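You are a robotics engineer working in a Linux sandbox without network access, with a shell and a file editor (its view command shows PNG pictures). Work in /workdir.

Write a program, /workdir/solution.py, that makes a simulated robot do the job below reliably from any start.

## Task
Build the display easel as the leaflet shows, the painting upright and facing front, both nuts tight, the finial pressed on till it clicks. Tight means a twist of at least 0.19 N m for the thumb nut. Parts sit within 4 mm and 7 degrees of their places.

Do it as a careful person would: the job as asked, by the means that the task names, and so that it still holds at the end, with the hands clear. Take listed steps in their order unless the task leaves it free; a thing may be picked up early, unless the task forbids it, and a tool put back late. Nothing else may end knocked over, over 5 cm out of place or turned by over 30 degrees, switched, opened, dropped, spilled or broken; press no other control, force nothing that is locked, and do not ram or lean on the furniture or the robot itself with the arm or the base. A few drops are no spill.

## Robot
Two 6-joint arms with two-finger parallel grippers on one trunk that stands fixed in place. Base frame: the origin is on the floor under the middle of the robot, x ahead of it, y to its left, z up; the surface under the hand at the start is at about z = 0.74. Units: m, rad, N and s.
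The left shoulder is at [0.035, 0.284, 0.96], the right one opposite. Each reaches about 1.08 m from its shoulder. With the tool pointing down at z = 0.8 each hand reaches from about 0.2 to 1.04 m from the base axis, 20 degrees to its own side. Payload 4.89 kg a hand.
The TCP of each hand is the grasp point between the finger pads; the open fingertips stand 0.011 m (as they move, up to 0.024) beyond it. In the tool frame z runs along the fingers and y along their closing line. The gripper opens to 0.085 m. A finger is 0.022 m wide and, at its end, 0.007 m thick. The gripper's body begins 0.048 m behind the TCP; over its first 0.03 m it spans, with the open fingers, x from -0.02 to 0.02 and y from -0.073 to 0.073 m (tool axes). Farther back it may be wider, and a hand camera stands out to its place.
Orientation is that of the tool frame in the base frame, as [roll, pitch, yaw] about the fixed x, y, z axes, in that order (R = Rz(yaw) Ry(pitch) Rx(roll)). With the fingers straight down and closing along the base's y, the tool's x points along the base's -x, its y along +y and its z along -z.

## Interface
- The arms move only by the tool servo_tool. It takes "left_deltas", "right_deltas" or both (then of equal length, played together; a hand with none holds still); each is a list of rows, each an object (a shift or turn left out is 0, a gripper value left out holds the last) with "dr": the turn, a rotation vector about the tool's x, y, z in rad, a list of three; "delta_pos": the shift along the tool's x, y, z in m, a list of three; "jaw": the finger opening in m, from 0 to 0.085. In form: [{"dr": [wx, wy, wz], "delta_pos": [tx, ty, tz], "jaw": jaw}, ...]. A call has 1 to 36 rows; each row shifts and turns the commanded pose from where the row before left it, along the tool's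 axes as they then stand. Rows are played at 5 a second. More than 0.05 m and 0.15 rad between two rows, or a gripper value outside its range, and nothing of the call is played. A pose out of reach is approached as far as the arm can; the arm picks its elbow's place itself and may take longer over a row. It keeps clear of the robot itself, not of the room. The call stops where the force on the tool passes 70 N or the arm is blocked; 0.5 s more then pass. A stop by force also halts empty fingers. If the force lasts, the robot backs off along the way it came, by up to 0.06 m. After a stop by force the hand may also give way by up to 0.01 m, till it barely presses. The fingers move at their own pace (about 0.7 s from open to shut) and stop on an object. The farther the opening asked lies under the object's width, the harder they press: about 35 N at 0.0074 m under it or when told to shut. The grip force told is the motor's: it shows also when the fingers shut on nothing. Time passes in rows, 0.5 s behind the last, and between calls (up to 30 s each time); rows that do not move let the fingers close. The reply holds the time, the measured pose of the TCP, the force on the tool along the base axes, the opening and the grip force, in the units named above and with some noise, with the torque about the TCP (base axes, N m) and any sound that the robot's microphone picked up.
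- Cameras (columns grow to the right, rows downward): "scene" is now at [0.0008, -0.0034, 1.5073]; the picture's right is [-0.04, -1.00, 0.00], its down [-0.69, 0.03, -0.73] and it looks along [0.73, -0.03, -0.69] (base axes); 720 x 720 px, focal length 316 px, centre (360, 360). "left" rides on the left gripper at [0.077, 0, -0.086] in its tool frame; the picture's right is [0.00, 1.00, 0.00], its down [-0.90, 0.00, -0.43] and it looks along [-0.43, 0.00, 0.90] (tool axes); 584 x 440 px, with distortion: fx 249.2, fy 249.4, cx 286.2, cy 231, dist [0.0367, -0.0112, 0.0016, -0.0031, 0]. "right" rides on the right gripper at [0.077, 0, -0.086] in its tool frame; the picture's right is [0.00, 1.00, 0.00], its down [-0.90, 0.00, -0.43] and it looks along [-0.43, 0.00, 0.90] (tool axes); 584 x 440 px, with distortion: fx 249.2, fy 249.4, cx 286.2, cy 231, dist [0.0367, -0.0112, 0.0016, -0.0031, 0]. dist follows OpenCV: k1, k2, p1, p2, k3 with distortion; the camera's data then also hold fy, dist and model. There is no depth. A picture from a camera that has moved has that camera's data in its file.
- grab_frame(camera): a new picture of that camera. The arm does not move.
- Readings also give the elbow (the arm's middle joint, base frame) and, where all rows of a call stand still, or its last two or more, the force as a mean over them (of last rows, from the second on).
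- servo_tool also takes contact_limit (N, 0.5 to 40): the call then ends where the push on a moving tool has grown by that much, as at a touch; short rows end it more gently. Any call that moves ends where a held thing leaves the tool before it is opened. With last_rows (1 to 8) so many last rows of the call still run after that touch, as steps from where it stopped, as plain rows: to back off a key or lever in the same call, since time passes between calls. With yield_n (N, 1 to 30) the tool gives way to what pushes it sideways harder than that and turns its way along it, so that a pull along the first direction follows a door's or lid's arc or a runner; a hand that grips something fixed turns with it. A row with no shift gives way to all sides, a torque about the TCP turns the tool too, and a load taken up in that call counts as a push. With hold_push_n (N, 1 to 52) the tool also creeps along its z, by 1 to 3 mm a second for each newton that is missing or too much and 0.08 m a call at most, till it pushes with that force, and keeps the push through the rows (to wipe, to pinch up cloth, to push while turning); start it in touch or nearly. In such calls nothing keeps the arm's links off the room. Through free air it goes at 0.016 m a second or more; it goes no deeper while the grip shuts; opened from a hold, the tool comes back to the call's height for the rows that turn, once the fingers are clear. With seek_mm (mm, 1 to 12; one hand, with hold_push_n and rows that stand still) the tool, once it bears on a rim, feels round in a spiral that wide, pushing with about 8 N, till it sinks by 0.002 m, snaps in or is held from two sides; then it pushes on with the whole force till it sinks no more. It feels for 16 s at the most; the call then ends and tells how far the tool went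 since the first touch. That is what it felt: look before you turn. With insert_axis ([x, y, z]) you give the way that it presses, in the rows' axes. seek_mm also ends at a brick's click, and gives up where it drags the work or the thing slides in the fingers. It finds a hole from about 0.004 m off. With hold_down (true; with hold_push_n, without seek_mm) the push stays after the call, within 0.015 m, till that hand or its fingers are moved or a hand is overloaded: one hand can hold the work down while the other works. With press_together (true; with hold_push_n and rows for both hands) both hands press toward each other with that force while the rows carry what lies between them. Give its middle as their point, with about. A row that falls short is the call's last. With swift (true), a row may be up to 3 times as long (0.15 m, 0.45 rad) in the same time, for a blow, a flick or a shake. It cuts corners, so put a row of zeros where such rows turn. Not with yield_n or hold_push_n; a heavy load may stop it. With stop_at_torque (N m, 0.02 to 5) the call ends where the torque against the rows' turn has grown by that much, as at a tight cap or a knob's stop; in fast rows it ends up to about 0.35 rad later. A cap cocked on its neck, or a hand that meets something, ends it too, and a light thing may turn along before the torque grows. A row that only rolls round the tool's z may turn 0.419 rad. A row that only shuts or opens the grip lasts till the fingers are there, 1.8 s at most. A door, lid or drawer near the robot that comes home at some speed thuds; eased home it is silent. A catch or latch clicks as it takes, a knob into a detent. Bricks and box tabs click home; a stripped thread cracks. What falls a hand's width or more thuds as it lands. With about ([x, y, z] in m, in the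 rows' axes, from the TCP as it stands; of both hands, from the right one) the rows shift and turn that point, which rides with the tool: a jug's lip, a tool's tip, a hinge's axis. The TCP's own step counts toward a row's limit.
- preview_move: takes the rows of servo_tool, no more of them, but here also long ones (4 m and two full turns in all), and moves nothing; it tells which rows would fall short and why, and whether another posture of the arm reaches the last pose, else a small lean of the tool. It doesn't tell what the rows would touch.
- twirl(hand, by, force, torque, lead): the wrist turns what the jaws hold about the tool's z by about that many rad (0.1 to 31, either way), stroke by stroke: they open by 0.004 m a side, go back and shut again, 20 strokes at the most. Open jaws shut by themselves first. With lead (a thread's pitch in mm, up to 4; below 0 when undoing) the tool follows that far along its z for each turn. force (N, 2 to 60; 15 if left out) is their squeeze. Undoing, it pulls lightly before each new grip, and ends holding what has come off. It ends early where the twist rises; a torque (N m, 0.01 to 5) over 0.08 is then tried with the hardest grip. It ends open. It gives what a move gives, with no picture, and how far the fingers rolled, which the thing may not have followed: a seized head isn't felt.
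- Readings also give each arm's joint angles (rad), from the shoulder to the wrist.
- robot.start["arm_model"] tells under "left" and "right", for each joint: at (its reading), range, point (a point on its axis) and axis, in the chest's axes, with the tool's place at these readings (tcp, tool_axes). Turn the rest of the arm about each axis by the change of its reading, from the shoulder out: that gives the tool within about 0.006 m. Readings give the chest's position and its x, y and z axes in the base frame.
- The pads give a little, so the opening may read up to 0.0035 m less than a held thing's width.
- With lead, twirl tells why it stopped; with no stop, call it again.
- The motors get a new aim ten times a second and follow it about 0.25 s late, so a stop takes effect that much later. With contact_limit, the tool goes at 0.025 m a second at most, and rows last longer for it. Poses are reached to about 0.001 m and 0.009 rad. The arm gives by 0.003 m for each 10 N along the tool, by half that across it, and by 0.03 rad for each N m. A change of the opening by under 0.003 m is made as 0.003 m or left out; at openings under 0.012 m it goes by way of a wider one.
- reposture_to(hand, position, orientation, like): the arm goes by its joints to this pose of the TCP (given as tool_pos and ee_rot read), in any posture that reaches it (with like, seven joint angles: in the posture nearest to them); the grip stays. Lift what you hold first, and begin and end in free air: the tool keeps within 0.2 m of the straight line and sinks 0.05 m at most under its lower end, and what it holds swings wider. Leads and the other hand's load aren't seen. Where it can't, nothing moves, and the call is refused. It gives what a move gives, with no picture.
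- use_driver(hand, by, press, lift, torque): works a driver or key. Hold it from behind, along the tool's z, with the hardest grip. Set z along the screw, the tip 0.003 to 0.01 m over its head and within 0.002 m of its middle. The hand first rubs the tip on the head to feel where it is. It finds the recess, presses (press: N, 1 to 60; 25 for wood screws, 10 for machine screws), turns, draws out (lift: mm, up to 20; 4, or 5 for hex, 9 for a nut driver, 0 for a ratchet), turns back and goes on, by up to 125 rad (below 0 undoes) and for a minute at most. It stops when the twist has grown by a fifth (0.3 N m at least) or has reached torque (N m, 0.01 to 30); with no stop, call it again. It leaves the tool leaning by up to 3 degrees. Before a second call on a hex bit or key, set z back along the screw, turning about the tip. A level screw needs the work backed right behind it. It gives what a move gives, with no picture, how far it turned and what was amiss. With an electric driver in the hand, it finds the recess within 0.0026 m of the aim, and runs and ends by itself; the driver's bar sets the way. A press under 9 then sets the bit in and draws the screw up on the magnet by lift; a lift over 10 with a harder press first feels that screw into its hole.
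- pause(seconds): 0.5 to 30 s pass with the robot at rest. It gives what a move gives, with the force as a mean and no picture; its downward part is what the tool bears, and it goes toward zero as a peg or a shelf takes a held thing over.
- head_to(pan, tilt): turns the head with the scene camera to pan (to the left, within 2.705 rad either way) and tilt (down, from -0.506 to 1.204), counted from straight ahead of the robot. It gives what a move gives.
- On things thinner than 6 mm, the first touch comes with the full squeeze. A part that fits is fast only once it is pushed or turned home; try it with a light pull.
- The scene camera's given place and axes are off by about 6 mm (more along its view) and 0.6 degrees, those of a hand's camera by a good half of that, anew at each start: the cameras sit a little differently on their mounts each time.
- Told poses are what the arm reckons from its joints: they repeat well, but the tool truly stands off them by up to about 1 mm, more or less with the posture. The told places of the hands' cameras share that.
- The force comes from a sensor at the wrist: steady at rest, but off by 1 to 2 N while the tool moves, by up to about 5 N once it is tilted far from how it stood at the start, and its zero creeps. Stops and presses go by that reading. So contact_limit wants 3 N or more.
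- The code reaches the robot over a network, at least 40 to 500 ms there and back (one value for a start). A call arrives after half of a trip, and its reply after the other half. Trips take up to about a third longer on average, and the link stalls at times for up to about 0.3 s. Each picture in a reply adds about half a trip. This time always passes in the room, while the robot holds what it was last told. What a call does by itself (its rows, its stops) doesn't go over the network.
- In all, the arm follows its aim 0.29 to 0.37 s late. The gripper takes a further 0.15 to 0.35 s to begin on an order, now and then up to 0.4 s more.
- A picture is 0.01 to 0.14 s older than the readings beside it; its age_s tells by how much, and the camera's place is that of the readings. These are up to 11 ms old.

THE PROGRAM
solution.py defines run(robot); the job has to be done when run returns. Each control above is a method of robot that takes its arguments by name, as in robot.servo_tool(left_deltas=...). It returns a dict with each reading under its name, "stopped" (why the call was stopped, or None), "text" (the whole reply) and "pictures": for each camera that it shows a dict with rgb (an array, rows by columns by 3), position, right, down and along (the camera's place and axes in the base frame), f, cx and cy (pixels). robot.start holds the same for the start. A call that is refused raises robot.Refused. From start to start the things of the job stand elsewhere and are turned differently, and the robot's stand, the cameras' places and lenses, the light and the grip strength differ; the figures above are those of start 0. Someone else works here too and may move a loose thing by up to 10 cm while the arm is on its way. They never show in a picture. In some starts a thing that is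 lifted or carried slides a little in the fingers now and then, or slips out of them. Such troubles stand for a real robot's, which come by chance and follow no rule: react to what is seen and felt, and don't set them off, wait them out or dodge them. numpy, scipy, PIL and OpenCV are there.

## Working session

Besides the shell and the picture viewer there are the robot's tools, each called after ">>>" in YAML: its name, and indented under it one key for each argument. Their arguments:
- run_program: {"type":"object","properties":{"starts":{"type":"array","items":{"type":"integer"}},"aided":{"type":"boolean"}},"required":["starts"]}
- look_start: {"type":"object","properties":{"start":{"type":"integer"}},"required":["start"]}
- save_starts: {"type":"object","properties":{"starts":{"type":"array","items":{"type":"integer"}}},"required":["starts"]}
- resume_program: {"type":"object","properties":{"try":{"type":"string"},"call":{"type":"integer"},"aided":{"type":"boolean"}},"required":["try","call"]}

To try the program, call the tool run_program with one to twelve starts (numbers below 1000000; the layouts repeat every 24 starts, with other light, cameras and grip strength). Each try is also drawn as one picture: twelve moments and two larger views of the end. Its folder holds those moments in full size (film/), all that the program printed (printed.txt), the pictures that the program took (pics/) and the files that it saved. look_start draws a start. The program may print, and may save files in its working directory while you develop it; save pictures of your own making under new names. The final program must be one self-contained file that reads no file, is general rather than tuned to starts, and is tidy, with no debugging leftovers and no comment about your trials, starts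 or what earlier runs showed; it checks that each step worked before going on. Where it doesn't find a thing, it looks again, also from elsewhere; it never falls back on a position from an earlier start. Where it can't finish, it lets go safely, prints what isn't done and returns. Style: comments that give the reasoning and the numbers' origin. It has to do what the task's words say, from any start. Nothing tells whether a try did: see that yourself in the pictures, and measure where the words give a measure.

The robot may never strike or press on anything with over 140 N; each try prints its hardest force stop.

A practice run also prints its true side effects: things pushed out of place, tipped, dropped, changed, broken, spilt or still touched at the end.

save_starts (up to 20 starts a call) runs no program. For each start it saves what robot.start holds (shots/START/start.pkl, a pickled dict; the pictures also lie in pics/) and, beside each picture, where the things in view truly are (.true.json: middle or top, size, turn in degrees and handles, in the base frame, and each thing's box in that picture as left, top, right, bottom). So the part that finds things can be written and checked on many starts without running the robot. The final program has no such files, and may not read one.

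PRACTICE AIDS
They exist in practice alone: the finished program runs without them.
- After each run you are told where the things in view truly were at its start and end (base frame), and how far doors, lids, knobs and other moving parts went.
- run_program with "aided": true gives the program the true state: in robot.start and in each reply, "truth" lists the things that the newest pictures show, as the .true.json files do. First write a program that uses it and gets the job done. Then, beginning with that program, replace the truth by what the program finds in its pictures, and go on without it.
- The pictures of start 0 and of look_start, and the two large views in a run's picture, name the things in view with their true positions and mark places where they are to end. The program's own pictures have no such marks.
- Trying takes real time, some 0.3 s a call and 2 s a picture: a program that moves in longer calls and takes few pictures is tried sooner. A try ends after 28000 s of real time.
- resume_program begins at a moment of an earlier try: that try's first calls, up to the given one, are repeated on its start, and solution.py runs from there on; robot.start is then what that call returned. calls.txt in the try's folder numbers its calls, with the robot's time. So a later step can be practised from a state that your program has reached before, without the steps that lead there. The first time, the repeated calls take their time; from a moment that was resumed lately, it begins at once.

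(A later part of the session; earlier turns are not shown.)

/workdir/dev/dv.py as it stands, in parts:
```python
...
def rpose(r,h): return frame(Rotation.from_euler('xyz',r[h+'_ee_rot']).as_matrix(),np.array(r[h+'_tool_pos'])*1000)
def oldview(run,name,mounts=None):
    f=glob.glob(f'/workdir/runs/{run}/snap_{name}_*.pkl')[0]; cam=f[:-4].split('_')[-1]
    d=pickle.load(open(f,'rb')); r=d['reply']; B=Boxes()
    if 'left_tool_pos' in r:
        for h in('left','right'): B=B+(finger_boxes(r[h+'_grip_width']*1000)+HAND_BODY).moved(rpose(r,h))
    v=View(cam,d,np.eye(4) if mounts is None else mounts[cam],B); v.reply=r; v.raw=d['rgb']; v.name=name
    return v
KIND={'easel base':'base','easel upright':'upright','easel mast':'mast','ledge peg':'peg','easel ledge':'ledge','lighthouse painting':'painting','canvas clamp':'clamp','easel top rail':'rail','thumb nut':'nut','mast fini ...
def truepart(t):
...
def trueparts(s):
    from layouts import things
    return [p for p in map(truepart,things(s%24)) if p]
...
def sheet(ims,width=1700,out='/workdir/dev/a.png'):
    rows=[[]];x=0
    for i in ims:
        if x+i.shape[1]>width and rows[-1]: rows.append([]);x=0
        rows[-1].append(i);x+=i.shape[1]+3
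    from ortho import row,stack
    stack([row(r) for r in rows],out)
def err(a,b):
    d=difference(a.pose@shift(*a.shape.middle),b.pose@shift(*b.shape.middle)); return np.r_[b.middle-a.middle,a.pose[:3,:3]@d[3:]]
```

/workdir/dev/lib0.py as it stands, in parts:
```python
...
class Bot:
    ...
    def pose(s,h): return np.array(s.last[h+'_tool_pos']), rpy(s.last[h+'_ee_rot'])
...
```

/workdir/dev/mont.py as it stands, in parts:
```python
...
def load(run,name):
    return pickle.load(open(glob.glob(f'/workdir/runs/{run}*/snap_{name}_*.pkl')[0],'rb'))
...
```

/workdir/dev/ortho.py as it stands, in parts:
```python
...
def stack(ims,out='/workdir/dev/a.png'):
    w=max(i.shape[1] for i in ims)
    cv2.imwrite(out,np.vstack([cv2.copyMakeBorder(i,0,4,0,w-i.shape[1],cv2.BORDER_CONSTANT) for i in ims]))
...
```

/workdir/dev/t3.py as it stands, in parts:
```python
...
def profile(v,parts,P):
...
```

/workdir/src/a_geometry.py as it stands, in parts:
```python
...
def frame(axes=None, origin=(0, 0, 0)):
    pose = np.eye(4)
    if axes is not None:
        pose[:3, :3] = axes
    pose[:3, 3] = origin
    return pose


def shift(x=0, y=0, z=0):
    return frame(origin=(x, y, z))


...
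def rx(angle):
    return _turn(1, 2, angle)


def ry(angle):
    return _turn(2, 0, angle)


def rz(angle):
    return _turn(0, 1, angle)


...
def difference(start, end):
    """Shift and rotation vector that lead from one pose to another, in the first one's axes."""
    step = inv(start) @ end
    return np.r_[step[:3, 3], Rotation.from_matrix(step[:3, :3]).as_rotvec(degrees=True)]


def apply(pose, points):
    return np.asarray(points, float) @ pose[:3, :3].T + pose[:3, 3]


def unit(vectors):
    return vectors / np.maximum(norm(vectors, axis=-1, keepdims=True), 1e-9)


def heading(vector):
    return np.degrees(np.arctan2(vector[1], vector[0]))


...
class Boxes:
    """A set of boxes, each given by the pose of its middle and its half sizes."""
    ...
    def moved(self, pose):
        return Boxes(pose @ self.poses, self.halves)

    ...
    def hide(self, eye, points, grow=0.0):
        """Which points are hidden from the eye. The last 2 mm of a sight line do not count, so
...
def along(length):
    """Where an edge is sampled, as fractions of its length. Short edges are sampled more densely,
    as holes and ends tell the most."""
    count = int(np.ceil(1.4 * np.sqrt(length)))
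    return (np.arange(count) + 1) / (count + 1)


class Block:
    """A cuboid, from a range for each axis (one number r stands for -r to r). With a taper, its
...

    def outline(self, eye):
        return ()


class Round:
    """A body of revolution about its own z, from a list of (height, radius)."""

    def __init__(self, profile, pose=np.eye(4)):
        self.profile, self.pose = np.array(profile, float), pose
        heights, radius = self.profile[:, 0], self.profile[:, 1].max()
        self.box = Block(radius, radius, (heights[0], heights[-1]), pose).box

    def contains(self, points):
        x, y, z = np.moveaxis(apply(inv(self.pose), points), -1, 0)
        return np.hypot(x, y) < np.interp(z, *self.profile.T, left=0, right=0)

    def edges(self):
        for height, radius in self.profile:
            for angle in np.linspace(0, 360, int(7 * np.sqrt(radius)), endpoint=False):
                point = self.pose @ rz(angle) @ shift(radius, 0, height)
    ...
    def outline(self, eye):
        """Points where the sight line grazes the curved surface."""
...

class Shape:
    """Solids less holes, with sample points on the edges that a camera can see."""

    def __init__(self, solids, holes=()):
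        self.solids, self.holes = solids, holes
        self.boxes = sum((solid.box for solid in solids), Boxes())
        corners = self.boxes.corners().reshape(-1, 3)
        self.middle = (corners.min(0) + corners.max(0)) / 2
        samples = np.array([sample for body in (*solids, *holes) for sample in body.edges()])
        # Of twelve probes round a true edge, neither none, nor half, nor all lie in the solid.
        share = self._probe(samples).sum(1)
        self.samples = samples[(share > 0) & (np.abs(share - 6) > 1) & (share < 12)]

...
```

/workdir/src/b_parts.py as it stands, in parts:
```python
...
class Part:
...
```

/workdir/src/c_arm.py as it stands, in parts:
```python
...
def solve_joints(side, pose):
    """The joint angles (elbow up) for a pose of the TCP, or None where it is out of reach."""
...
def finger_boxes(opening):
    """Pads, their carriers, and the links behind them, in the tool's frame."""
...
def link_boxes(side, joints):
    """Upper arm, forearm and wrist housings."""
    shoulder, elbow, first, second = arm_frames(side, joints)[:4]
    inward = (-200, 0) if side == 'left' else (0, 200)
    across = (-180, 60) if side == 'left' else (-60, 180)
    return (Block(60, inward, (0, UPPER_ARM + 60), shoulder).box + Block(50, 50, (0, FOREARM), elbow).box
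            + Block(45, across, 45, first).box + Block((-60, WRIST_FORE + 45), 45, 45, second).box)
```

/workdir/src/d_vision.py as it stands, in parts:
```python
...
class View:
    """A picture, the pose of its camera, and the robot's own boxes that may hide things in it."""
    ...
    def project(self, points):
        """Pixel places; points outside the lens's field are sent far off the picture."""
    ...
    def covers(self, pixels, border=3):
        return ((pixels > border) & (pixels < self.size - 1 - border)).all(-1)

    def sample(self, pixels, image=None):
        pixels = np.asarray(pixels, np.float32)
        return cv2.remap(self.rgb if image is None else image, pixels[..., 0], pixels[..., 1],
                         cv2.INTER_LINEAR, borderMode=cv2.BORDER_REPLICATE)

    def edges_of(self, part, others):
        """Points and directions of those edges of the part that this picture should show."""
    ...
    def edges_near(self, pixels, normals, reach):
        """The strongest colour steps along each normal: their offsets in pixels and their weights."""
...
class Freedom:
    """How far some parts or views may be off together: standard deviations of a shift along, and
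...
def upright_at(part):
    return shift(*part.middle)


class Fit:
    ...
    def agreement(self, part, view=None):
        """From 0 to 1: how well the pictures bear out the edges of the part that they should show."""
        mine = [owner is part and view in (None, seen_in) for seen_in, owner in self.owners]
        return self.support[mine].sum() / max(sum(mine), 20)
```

View /workdir/dev/a.png

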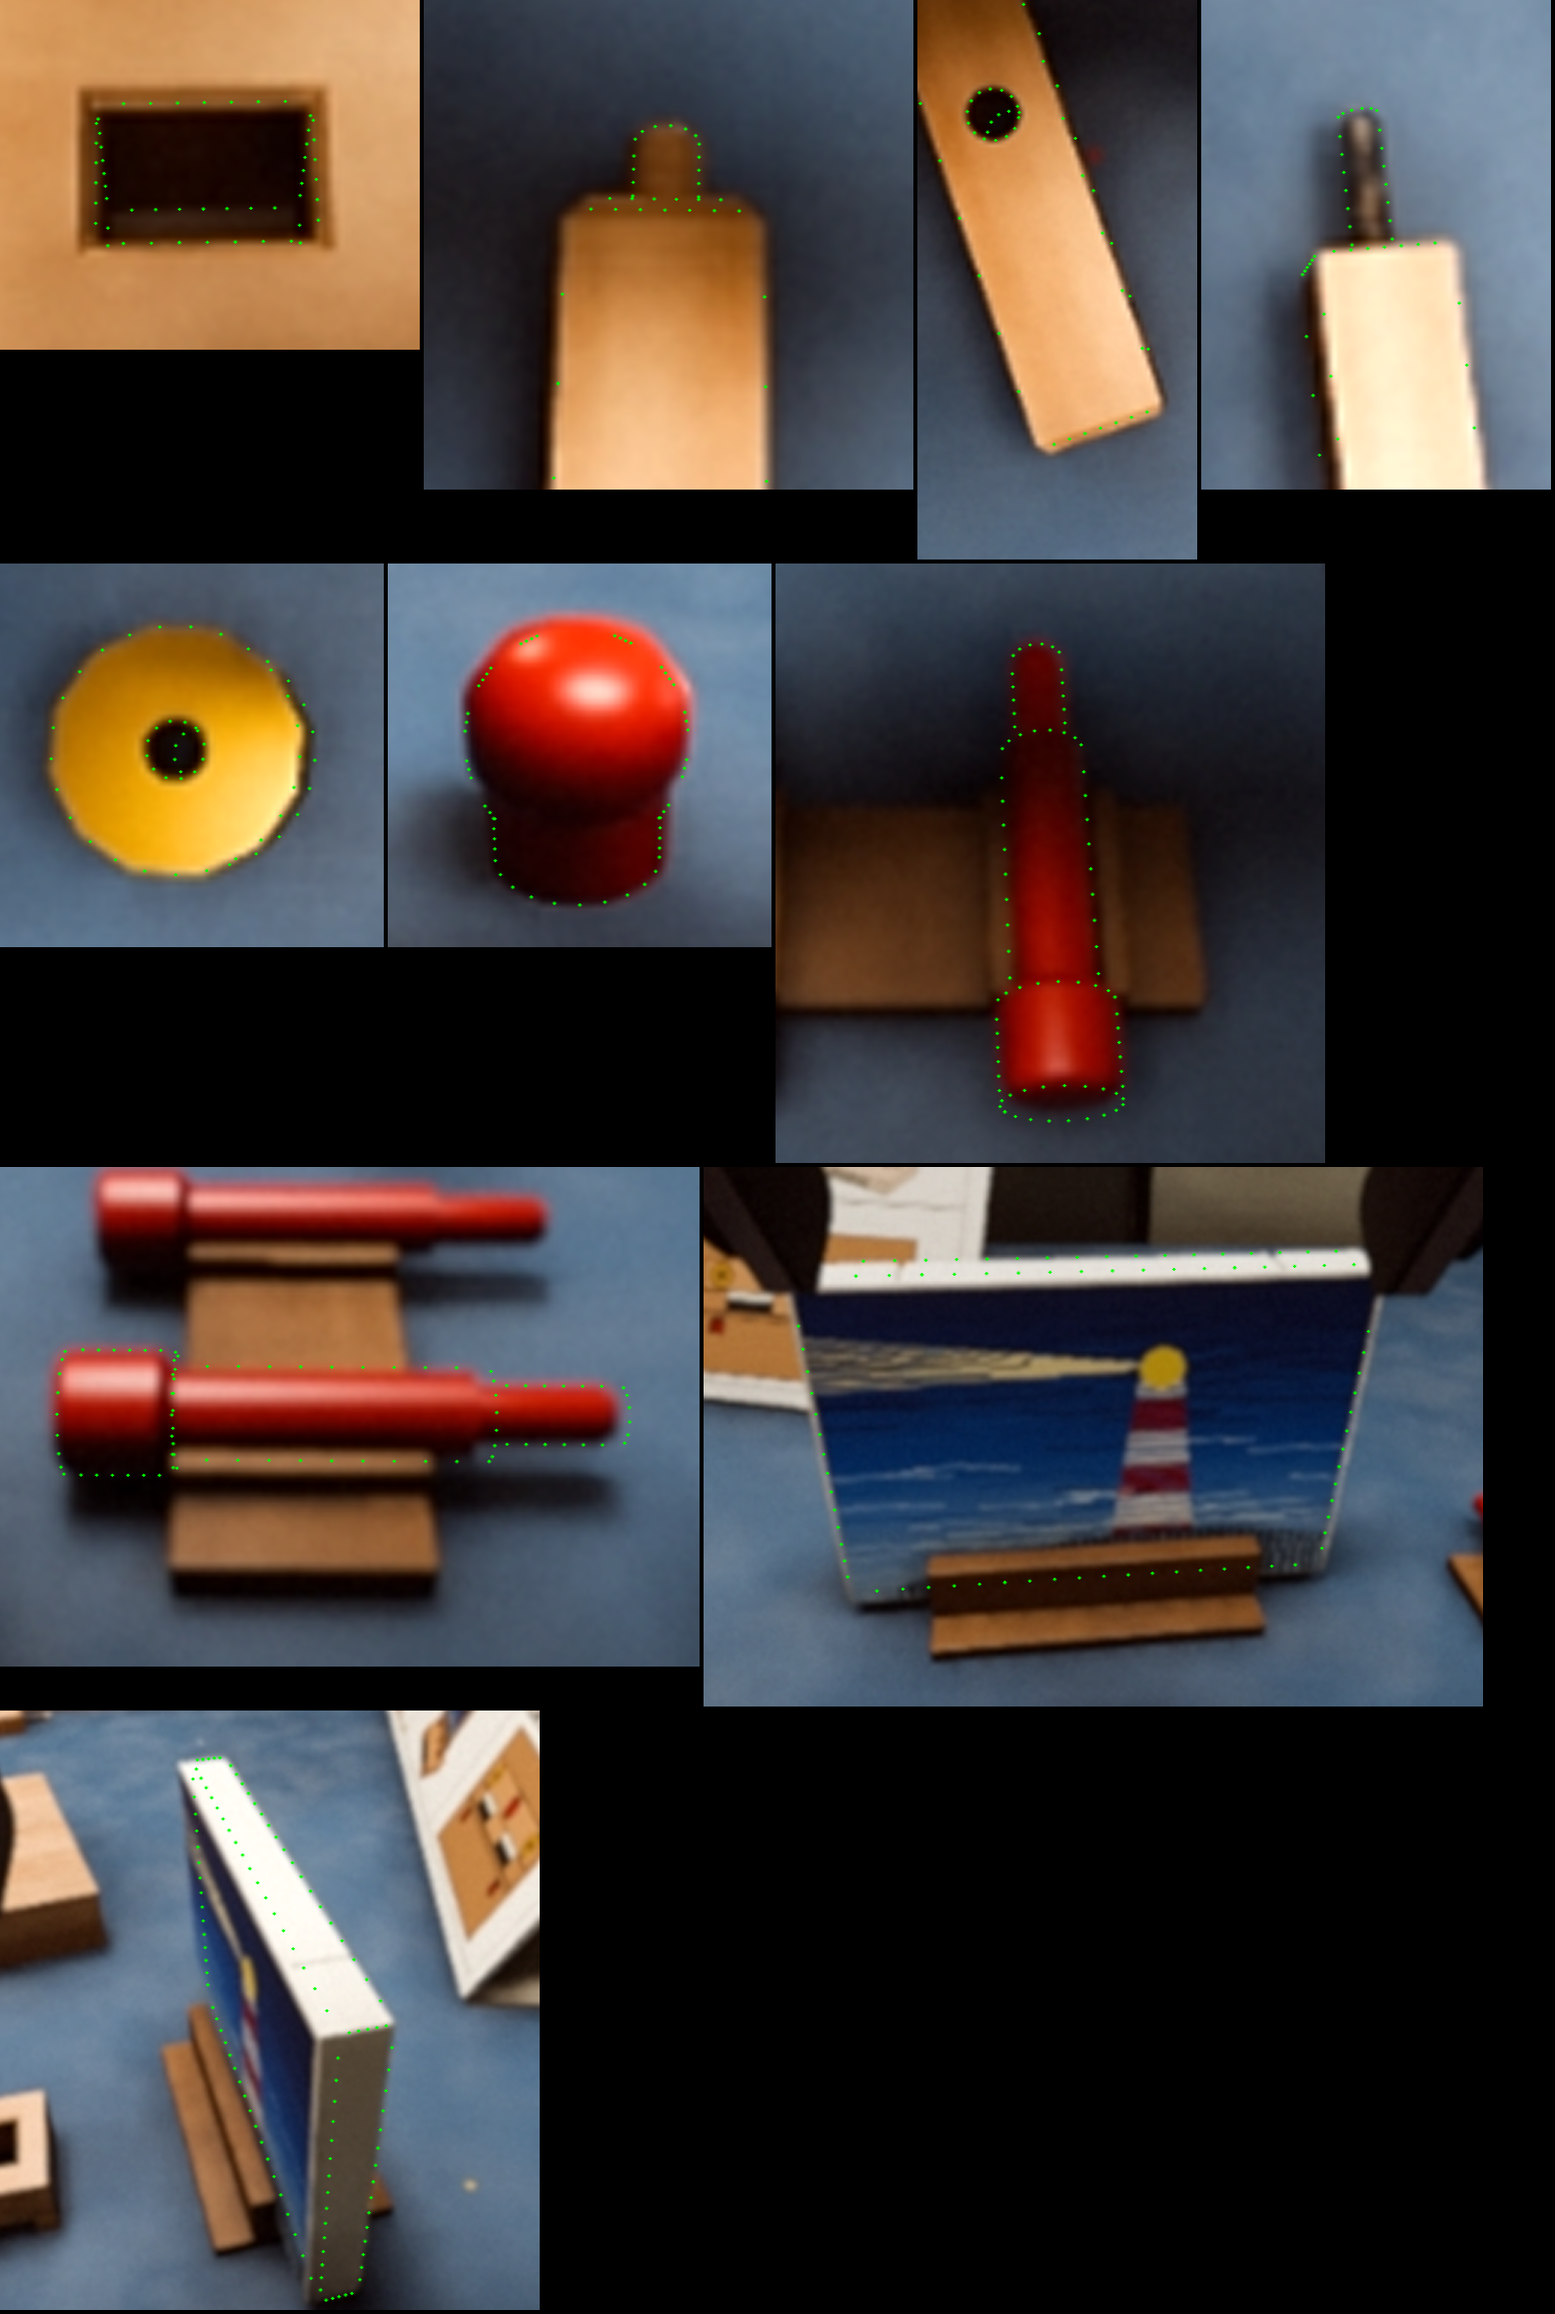

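```bash
cd /workdir/src && python3 - <<'E'
s=open('a_geometry.py').read()
a=s.index("    def outline(self, eye):\n        \"\"\"Points where"); b=s.index("class Shape:")
s=s[:a]+'''    def outline(self, eye):
        """Points where the sight line grazes the curved surface."""
        eye = apply(inv(self.pose), eye)
        heights, radii = self.profile.T
        slopes = np.diff(radii) / np.diff(heights)
        cosines = (radii[:-1] + slopes * (eye[2] - heights[:-1])) / max(norm(eye[:2]), 1e-6)
        angles = np.degrees(np.arccos(np.clip(cosines, -1, 1)))
        for side, k in itertools.product((-1, 1), range(len(angles))):
            turned = self.pose @ rz(heading(eye) + side * angles[k])
            start, end = apply(turned, [(radii[k], 0, heights[k]), (radii[k + 1], 0, heights[k + 1])])
            for fraction in along(norm(end - start)) if abs(cosines[k]) < 1 else ():
                yield start + fraction * (end - start), unit(end - start)
            # From one cone to the next, the outline runs along the rim between them.
            for angle in np.arange(angles[k - 1] + 5, angles[k], 10) if k else ():
                point = self.pose @ rz(heading(eye) + side * angle) @ shift(radii[k], 0, heights[k])
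                yield point[:3, 3], point[:3, 1]


'''+s[b:]
s=s.replace("(np.abs(share - 6) > 1)","(share != 6)")
open('a_geometry.py','w').write(s)
E
cd ../dev; cat > t4.py <<'E'
from dv import *
def ball(c,r,top,neck,n=6):
    hs=np.linspace(c-np.sqrt(r*r-neck*neck),top,n); return [(h,np.sqrt(max(r*r-(h-c)**2,0.1))) for h in hs]
M={
'base':(lambda X=120,Y=75,H=32,a=10.3,b=7.3,c=1.5,px=85,py=25: Shape([Block(X,Y,(0,H))],[B for x in(-px,0,px) for B in(Block(a,b,(8,H-c),shift(x,py)),Block(a,b,(H-c,H+1e-3),shift(x,py),-c))])),
'upright':(lambda a=10,b=7,f=0,S=197,T=220,r=3,h=51,hr=4: Shape([Block(a,b,(f,S)),Round([(S,r),(T,r)])],[Round([(-b,hr),(b,hr)],shift(z=h)@rx(90))])),
'mast':(lambda a=10,b=7,f=0,S=225,U=228,c=3,T=238,r=3.5: Shape([Block(a,b,(f,S)),Block(a,b,(S,U),taper=c),Round([(U,r),(T,r)])])),
'peg':(lambda e=-53,h=-39,s=0,t=17,r1=8,r2=5.6,r3=3.6: Shape([Round([(e,r1-1),(e+1,r1),(h-1,r1),(h,r1-1)],rx(-90)),Round([(h,r2),(s,r2)],rx(-90)),Round([(s,r3),(t-1,r3),(t,r3-1)],rx(-90))])),
'ledge':(lambda X=110,sx=21,sy=16,H=20,w0=-16,w1=-7.5,l0=-43,l1=-37,L=22,fl=9.7,a=10.6,b=7.6: Shape([Block(sx,(w1,sy),(0,H)),Block(X,(w0,w1),(0,H)),Block(X,(l1,w0),(0,6)),Block(X,(w0-l1)/2/0.985,(-5,0),shift(0,(w0+l1)/2,fl)@rx(-10)),Block(X,(l0,l1),(0,L))],[Block(a,b,(0,H))])),
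'clamp':(lambda sx=21,sy=16,H=24,u=8,f=9,X=26,y1=-16,y0=-36,l=-28.5,a=10.6,b=7.6: Shape([Block(sx,(y1,sy),(u,H)),Block(sx,(f,sy),(0,u)),Block(X,(y0,y1),(u,H)),Block(X,(y0,l),(0,u))],[Block(a,b,(u,H))])),
'rail':(lambda X=105,Y=15,H=12,a=10.6,b=7.6,r=3.75,px=85: Shape([Block(X,Y,(0,H))],[Block(a,b,(0,H))]+[Round([(0,r),(H,r)],shift(x)) for x in(-px,px)])),
'nut':(lambda R=12.8,H=14,r=3: Shape([Round([(0,R),(H,R)])],[Round([(0,r),(H,r)])])),
'finial':(lambda n=10,c=18,r=12.5,top=28: Shape([Round([(0,n),(c-np.sqrt(r*r-n*n),n)]),Round(ball(c,r,top,n))])),
'painting':(lambda X=75.5,Y=8,H=101: Shape([Block(X,Y,(0,H))])),
'holder':(lambda X=50,Y=30,h=6,a=10,b=18,H=24: Shape([Block(X,Y,(0,h)),Block(X,(-b,-a),(h,H)),Block(X,(a,b),(h,H))])),
'rest':(lambda X=45,Y=16,h=5,a=6,b=9,H=11: Shape([Block(X,Y,(0,h))]+[Block((a,b),Y,(h,H),shift(x)@rz(t)) for x in(-24,24) for t in(0,180)])),
}
import inspect
D={k:{n:p.default for n,p in inspect.signature(f).parameters.items()} for k,f in M.items()}
for k in M: SHAPES[k]=M[k](**D[k])
vp,pp=pickle.load(open('fit005.pkl','rb'))
V=[]
for n in vp:
    v=oldview('005_start0',n); v.pose=vp[n]; v.robot_boxes=(finger_boxes(85)+HAND_BODY).moved(v.pose@inv(shift(77,0,-86)@ry(-25.5)@rz(90))); V.append(v)
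P=trueparts(0)
pg=[p for p in P if p.kind=='peg']; pa=[p for p in P if p.kind=='painting'][0]
P.append(Part('holder',pa.pose@shift(z=-6))); m=(pg[0].middle+pg[1].middle)/2
P.append(Part('rest',frame(pg[0].pose[:3,:3],[m[0],m[1],740])@shift(y=-4)))
def refit(first=False):
    F=[Freedom([v],[.4,.4,.4,.08,.08,.08]) for v in V]+[Freedom([p],[2 if first else .5,2 if first else .5,.5*(p.kind in('peg',)),0,0,.5],upright_at(p)) for p in P]
    return Fit(V,P,F,P,search=first)
refit(True)
def score(k):
    tot=0;n=0
    for p in P:
        if p.kind!=k: continue
        for v in V:
            if norm(v.eye-p.middle)>260: continue
            pts,ways=v.edges_of(p,P)
            if not len(pts): continue
            px=v.project(pts); nn=unit(v.project(pts+0.1*ways)-px)@[[0,1],[-1,0]]
            a,w=v.edges_near(px,nn,3); tot+=((w*np.exp(-0.5*(a/0.9)**2)).max(1)-0.45).sum()
    return tot
for it in range(2):
    for k in M:
        for n in D[k]:
            ds=np.arange(-1.5,1.51,0.3) if it==0 else np.arange(-.6,.61,0.15); sc=[]
            for d in ds:
                sh=M[k](**{**D[k],n:D[k][n]+d})
                for p in P:
                    if p.kind==k: p.shape=sh
                sc.append(score(k))
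            sc=np.convolve(np.pad(sc,1,'edge'),[.25,.5,.25],'valid')
            if sc.max()-sc[len(sc)//2]>0.5: D[k][n]=round(D[k][n]+ds[sc.argmax()],2)
        for p in P:
            if p.kind==k: p.shape=M[k](**D[k])
    f=refit()
for k in M: print(k,{a:float(b) for a,b in D[k].items()},[round(float(f.agreement(p)),2) for p in P if p.kind==k])
for p,q in zip(P,trueparts(0)): print(p.kind,err(q,p)[[0,1,2,5]],end='; ')
print(); print(difference(P[-2].pose,pa.pose),difference(P[-1].pose,pg[0].pose),difference(P[-1].pose,pg[1].pose))
E
time python3 t4.py
```

```text
base {'X': 120.0, 'Y': 75.0, 'H': 32.0, 'a': 10.15, 'b': 7.0, 'c': 1.5, 'px': 85.0, 'py': 25.0} [0.66]
upright {'a': 10.15, 'b': 7.0, 'f': -0.6, 'S': 197.0, 'T': 218.5, 'r': 3.0, 'h': 51.3, 'hr': 4.0} [0.75, 0.79]
mast {'a': 10.15, 'b': 7.0, 'f': 0.0, 'S': 225.0, 'U': 229.2, 'c': 3.0, 'T': 238.0, 'r': 3.5} [0.79]
peg {'e': -53.0, 'h': -39.3, 's': -0.3, 't': 17.3, 'r1': 7.7, 'r2': 5.45, 'r3': 3.75} [0.51, 0.52]
ledge {'X': 110.0, 'sx': 21.0, 'sy': 16.0, 'H': 19.7, 'w0': -15.85, 'w1': -7.5, 'l0': -43.0, 'l1': -36.55, 'L': 22.0, 'fl': 9.85, 'a': 10.3, 'b': 7.45} [0.7]
clamp {'sx': 20.85, 'sy': 15.85, 'H': 24.0, 'u': 8.6, 'f': 9.0, 'X': 26.0, 'y1': -16.0, 'y0': -35.85, 'l': -28.5, 'a': 10.6, 'b': 7.0} [0.67]
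rail {'X': 105.15, 'Y': 15.0, 'H': 11.55, 'a': 10.6, 'b': 7.75, 'r': 3.45, 'px': 85.0} [0.71]
nut {'R': 12.8, 'H': 14.0, 'r': 3.15} [0.65, 0.71]
finial {'n': 10.0, 'c': 17.85, 'r': 12.5, 'top': 28.0} [0.65]
painting {'X': 75.5, 'Y': 8.0, 'H': 101.3} [0.58]
holder {'X': 50.0, 'Y': 30.15, 'h': 5.7, 'a': 10.0, 'b': 18.0, 'H': 23.1} [0.69]
rest {'X': 45.0, 'Y': 15.85, 'h': 5.9, 'a': 6.0, 'b': 9.0, 'H': 10.7} [0.63]
base [-0.24  0.1   0.    0.13]; upright [-0.83 -0.07  0.    0.37]; upright [-0.63 -0.2   0.   -0.12]; mast [-0.02  0.51  0.   -0.25]; peg [-0.51 -0.48  0.74  0.02]; peg [-0.28 -0.76  0.82 -0.02]; ledge [-0.13  0.02  0.   -0.02]; painting [-0.21 -0.21  0.15  0.08]; clamp [ 0.21 -0.48  0.    0.28]; rail [-0.11 -0.42 -0.23 -0.24]; nut [-0.1   0.91  0.   -0.  ]; nut [-0.06  0.66  0.   -0.  ]; finial [-0.23  0.75  0.   -0.  ]; 
[-0.35 -0.5   6.    0.    0.    0.55] [-24.82  22.13  11.74   0.     0.    -0.03] [23.47 22.32 11.82  0.    0.   -0.07]
real	0m50.874s
user	0m53.029s
sys	0m0.224s
```

```bash
cd /workdir/src && cat > b_parts.py <<'E'


# ------------------------------------------------------------------------------------------------
# The kit. Sizes were measured in close views of the parts. A part's own axes are those of the
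# easel it ends up in: x to the right, y to the back, z up.
# ------------------------------------------------------------------------------------------------

TABLE = 740          # height of the table's top, as the task gives it
POST_X = 85          # the outer sockets lie this far from the middle one
POST_Y = 25          # and all three this far behind the middle of the base
SOCKET_FLOOR = 8
BASE_TOP = 32
PEG_HOLE = 52        # heights on an upright, from its foot
SHOULDER = 197.6
STUD_TIP = 219.5
MAST_TOP = 229       # heights on the mast
PIN_TIP = 238
LEAN = 10            # of the ledge's floor, and so of the painting

SHAPES = {
    'base': Shape([Block(120, 75, (0, BASE_TOP))],
                  [hole for x in (-POST_X, 0, POST_X) for hole in (
                      Block(10.2, 7.2, (SOCKET_FLOOR, BASE_TOP - 1.5), shift(x, POST_Y)),
                      Block(10.2, 7.2, (BASE_TOP - 1.5, BASE_TOP), shift(x, POST_Y), taper=-1.5))]),
    'upright': Shape([Block(10, 7, (0, SHOULDER)), Round([(SHOULDER, 3), (STUD_TIP, 3)])],
                     [Round([(-7, 4), (7, 4)], shift(z=PEG_HOLE) @ rx(90))]),
    'mast': Shape([Block(10, 7, (0, MAST_TOP - 4)), Block(10, 7, (MAST_TOP - 4, MAST_TOP), taper=3),
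                   Round([(MAST_TOP, 3.5), (PIN_TIP, 3.5)])]),
    'peg': Shape([Round([(-53, 7), (-52, 7.8), (-40, 7.8), (-39, 7)], rx(-90)),
                  Round([(-39, 5.5), (0, 5.5)], rx(-90)),
                  Round([(0, 3.7), (16.5, 3.7), (17.5, 2.7)], rx(-90))]),
    'ledge': Shape([Block(21, (-7.5, 16), (0, 20)), Block(110, (-16, -7.5), (0, 20)),
                    Block(110, (-36.5, -16), (0, 6)), Block(110, 10.4, (-6, 0), shift(0, -26.2, 9.8) @ rx(-LEAN)),
                    Block(110, (-43, -36.5), (0, 22))], [Block(10.4, 7.4, (0, 20))]),
    'clamp': Shape([Block(21, 16, (8.5, 24)), Block(21, (9, 16), (0, 8.5)), Block(26, (-36, -16), (8.5, 24)),
                    Block(26, (-36, -28.5), (0, 8.5))], [Block(10.4, 7.4, (8.5, 24))]),
    'rail': Shape([Block(105, 15, (0, 12))],
                  [Block(10.6, 7.6, (0, 12))] + [Round([(0, 3.5), (12, 3.5)], shift(x)) for x in (-POST_X, POST_X)]),
    'nut': Shape([Round([(0, 12.8), (14, 12.8)])], [Round([(0, 3.1), (14, 3.1)])]),
    'finial': Shape([Round([(0, 10), (10.5, 10)]),
                     Round([(10.5, 10), (14, 11.9), (18, 12.5), (22, 11.9), (25.5, 10), (28, 7.4)])]),
    'painting': Shape([Block(75.5, 8, (0, 101.3))]),
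    # Not of the kit: the painting's holder, the pegs' rest and the leaflet.
    'holder': Shape([Block(50, 30, (0, 6)), Block(50, (-18, -10), (6, 23.5)), Block(50, (10, 18), (6, 23.5))]),
    'rest': Shape([Block(45, 16, (0, 6))] + [Block((6, 9), 16, (6, 11), shift(x) @ rz(angle))
                                             for x in (-24, 24) for angle in (0, 180)]),
    'leaflet': Shape([Block(210, (0, 3), (0, 290), rx(-24)), Block(150, (20, 190), (0, 30))]),
}


class Part:
    def __init__(self, kind, pose):
        self.kind, self.shape, self.pose = kind, SHAPES[kind], pose

    @property
    def boxes(self):
        return self.shape.boxes.moved(self.pose)

    @property
    def middle(self):
        return apply(self.pose, self.shape.middle)
E
cd ../dev; cat > t5.py <<'E'
from dv import *
ims=[]
for s in [2,16]:
    run=f'011_start{s}'
    views=[oldview(run,n) for n in ['s0L','s1L','s2L','s0R','s1R','s2R']]
    st=pickle.load(open(f'/workdir/shots/{s}/start.pkl','rb')); B=Boxes()
    for h in('left','right'): B=B+(finger_boxes(85)+HAND_BODY).moved(rpose(st,h))+link_boxes(h,solve_joints(h,rpose(st,h)))
    views+=[View(c,st['pictures'][c],np.eye(4),B) for c in('left','right','scene')]
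    X,Y=np.meshgrid(np.arange(1350,500,-3.),np.arange(750,-850,-3.),indexing='ij')
    out=[]
    acc=np.zeros(X.shape+(3,)); W=np.zeros(X.shape); free=np.zeros(X.shape)
    for v in views:
        G=np.stack([X,Y,np.full_like(X,752)],-1); px=v.project(G); ok=v.covers(px)
        t=time.time(); ok[ok]=~v.robot_boxes.hide(v.eye,G[ok],3)
        c=v.sample(px); w=ok/np.maximum(norm(G-v.eye,axis=2),200)**3
        warm=np.log((c[...,0]+10)/(c[...,2]+10)); m=ok&(X>620)&(X<1050)&(abs(Y)<550); ref=np.percentile(warm[m],35)
        red=np.log((c[...,0]+10)/(c[...,1]+10)); 
        print(v.camera,round(ref,2),round(np.percentile(red[m],35),2),round(np.median(c[m].mean(1))),round(time.time()-t,2),end='; ')
        acc+=w[...,None]*np.stack([np.clip((warm-ref-0.25)/0.4,0,1),np.clip((red-0.7)/0.3,0,1),c.min(2)/255],-1); W+=w
    acc/=W[...,None]+1e-30
    ims+= [cv2.cvtColor((acc[...,k]*255).astype(np.uint8),cv2.COLOR_GRAY2BGR) for k in range(3)]
sheet(ims)
E
python3 t5.py
```

```text
left -0.15 -0.07 115 0.26; left -0.15 -0.07 116 0.26; left -0.19 -0.09 91 0.21; right -0.23 -0.12 101 0.28; right -0.24 -0.12 90 0.22; right -0.21 -0.11 93 0.24; left -0.17 -0.09 125 0.42; right -0.25 -0.14 115 0.42; scene -0.32 -0.18 115 0.67; left -0.42 -0.22 86 0.26; left -0.41 -0.22 91 0.25; left -0.43 -0.23 80 0.2; right -0.37 -0.21 110 0.26; right -0.4 -0.22 82 0.21; right -0.37 -0.21 87 0.23; left -0.46 -0.26 99 0.47; right -0.39 -0.23 113 0.42; scene -0.35 -0.2 91 0.68; 
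```

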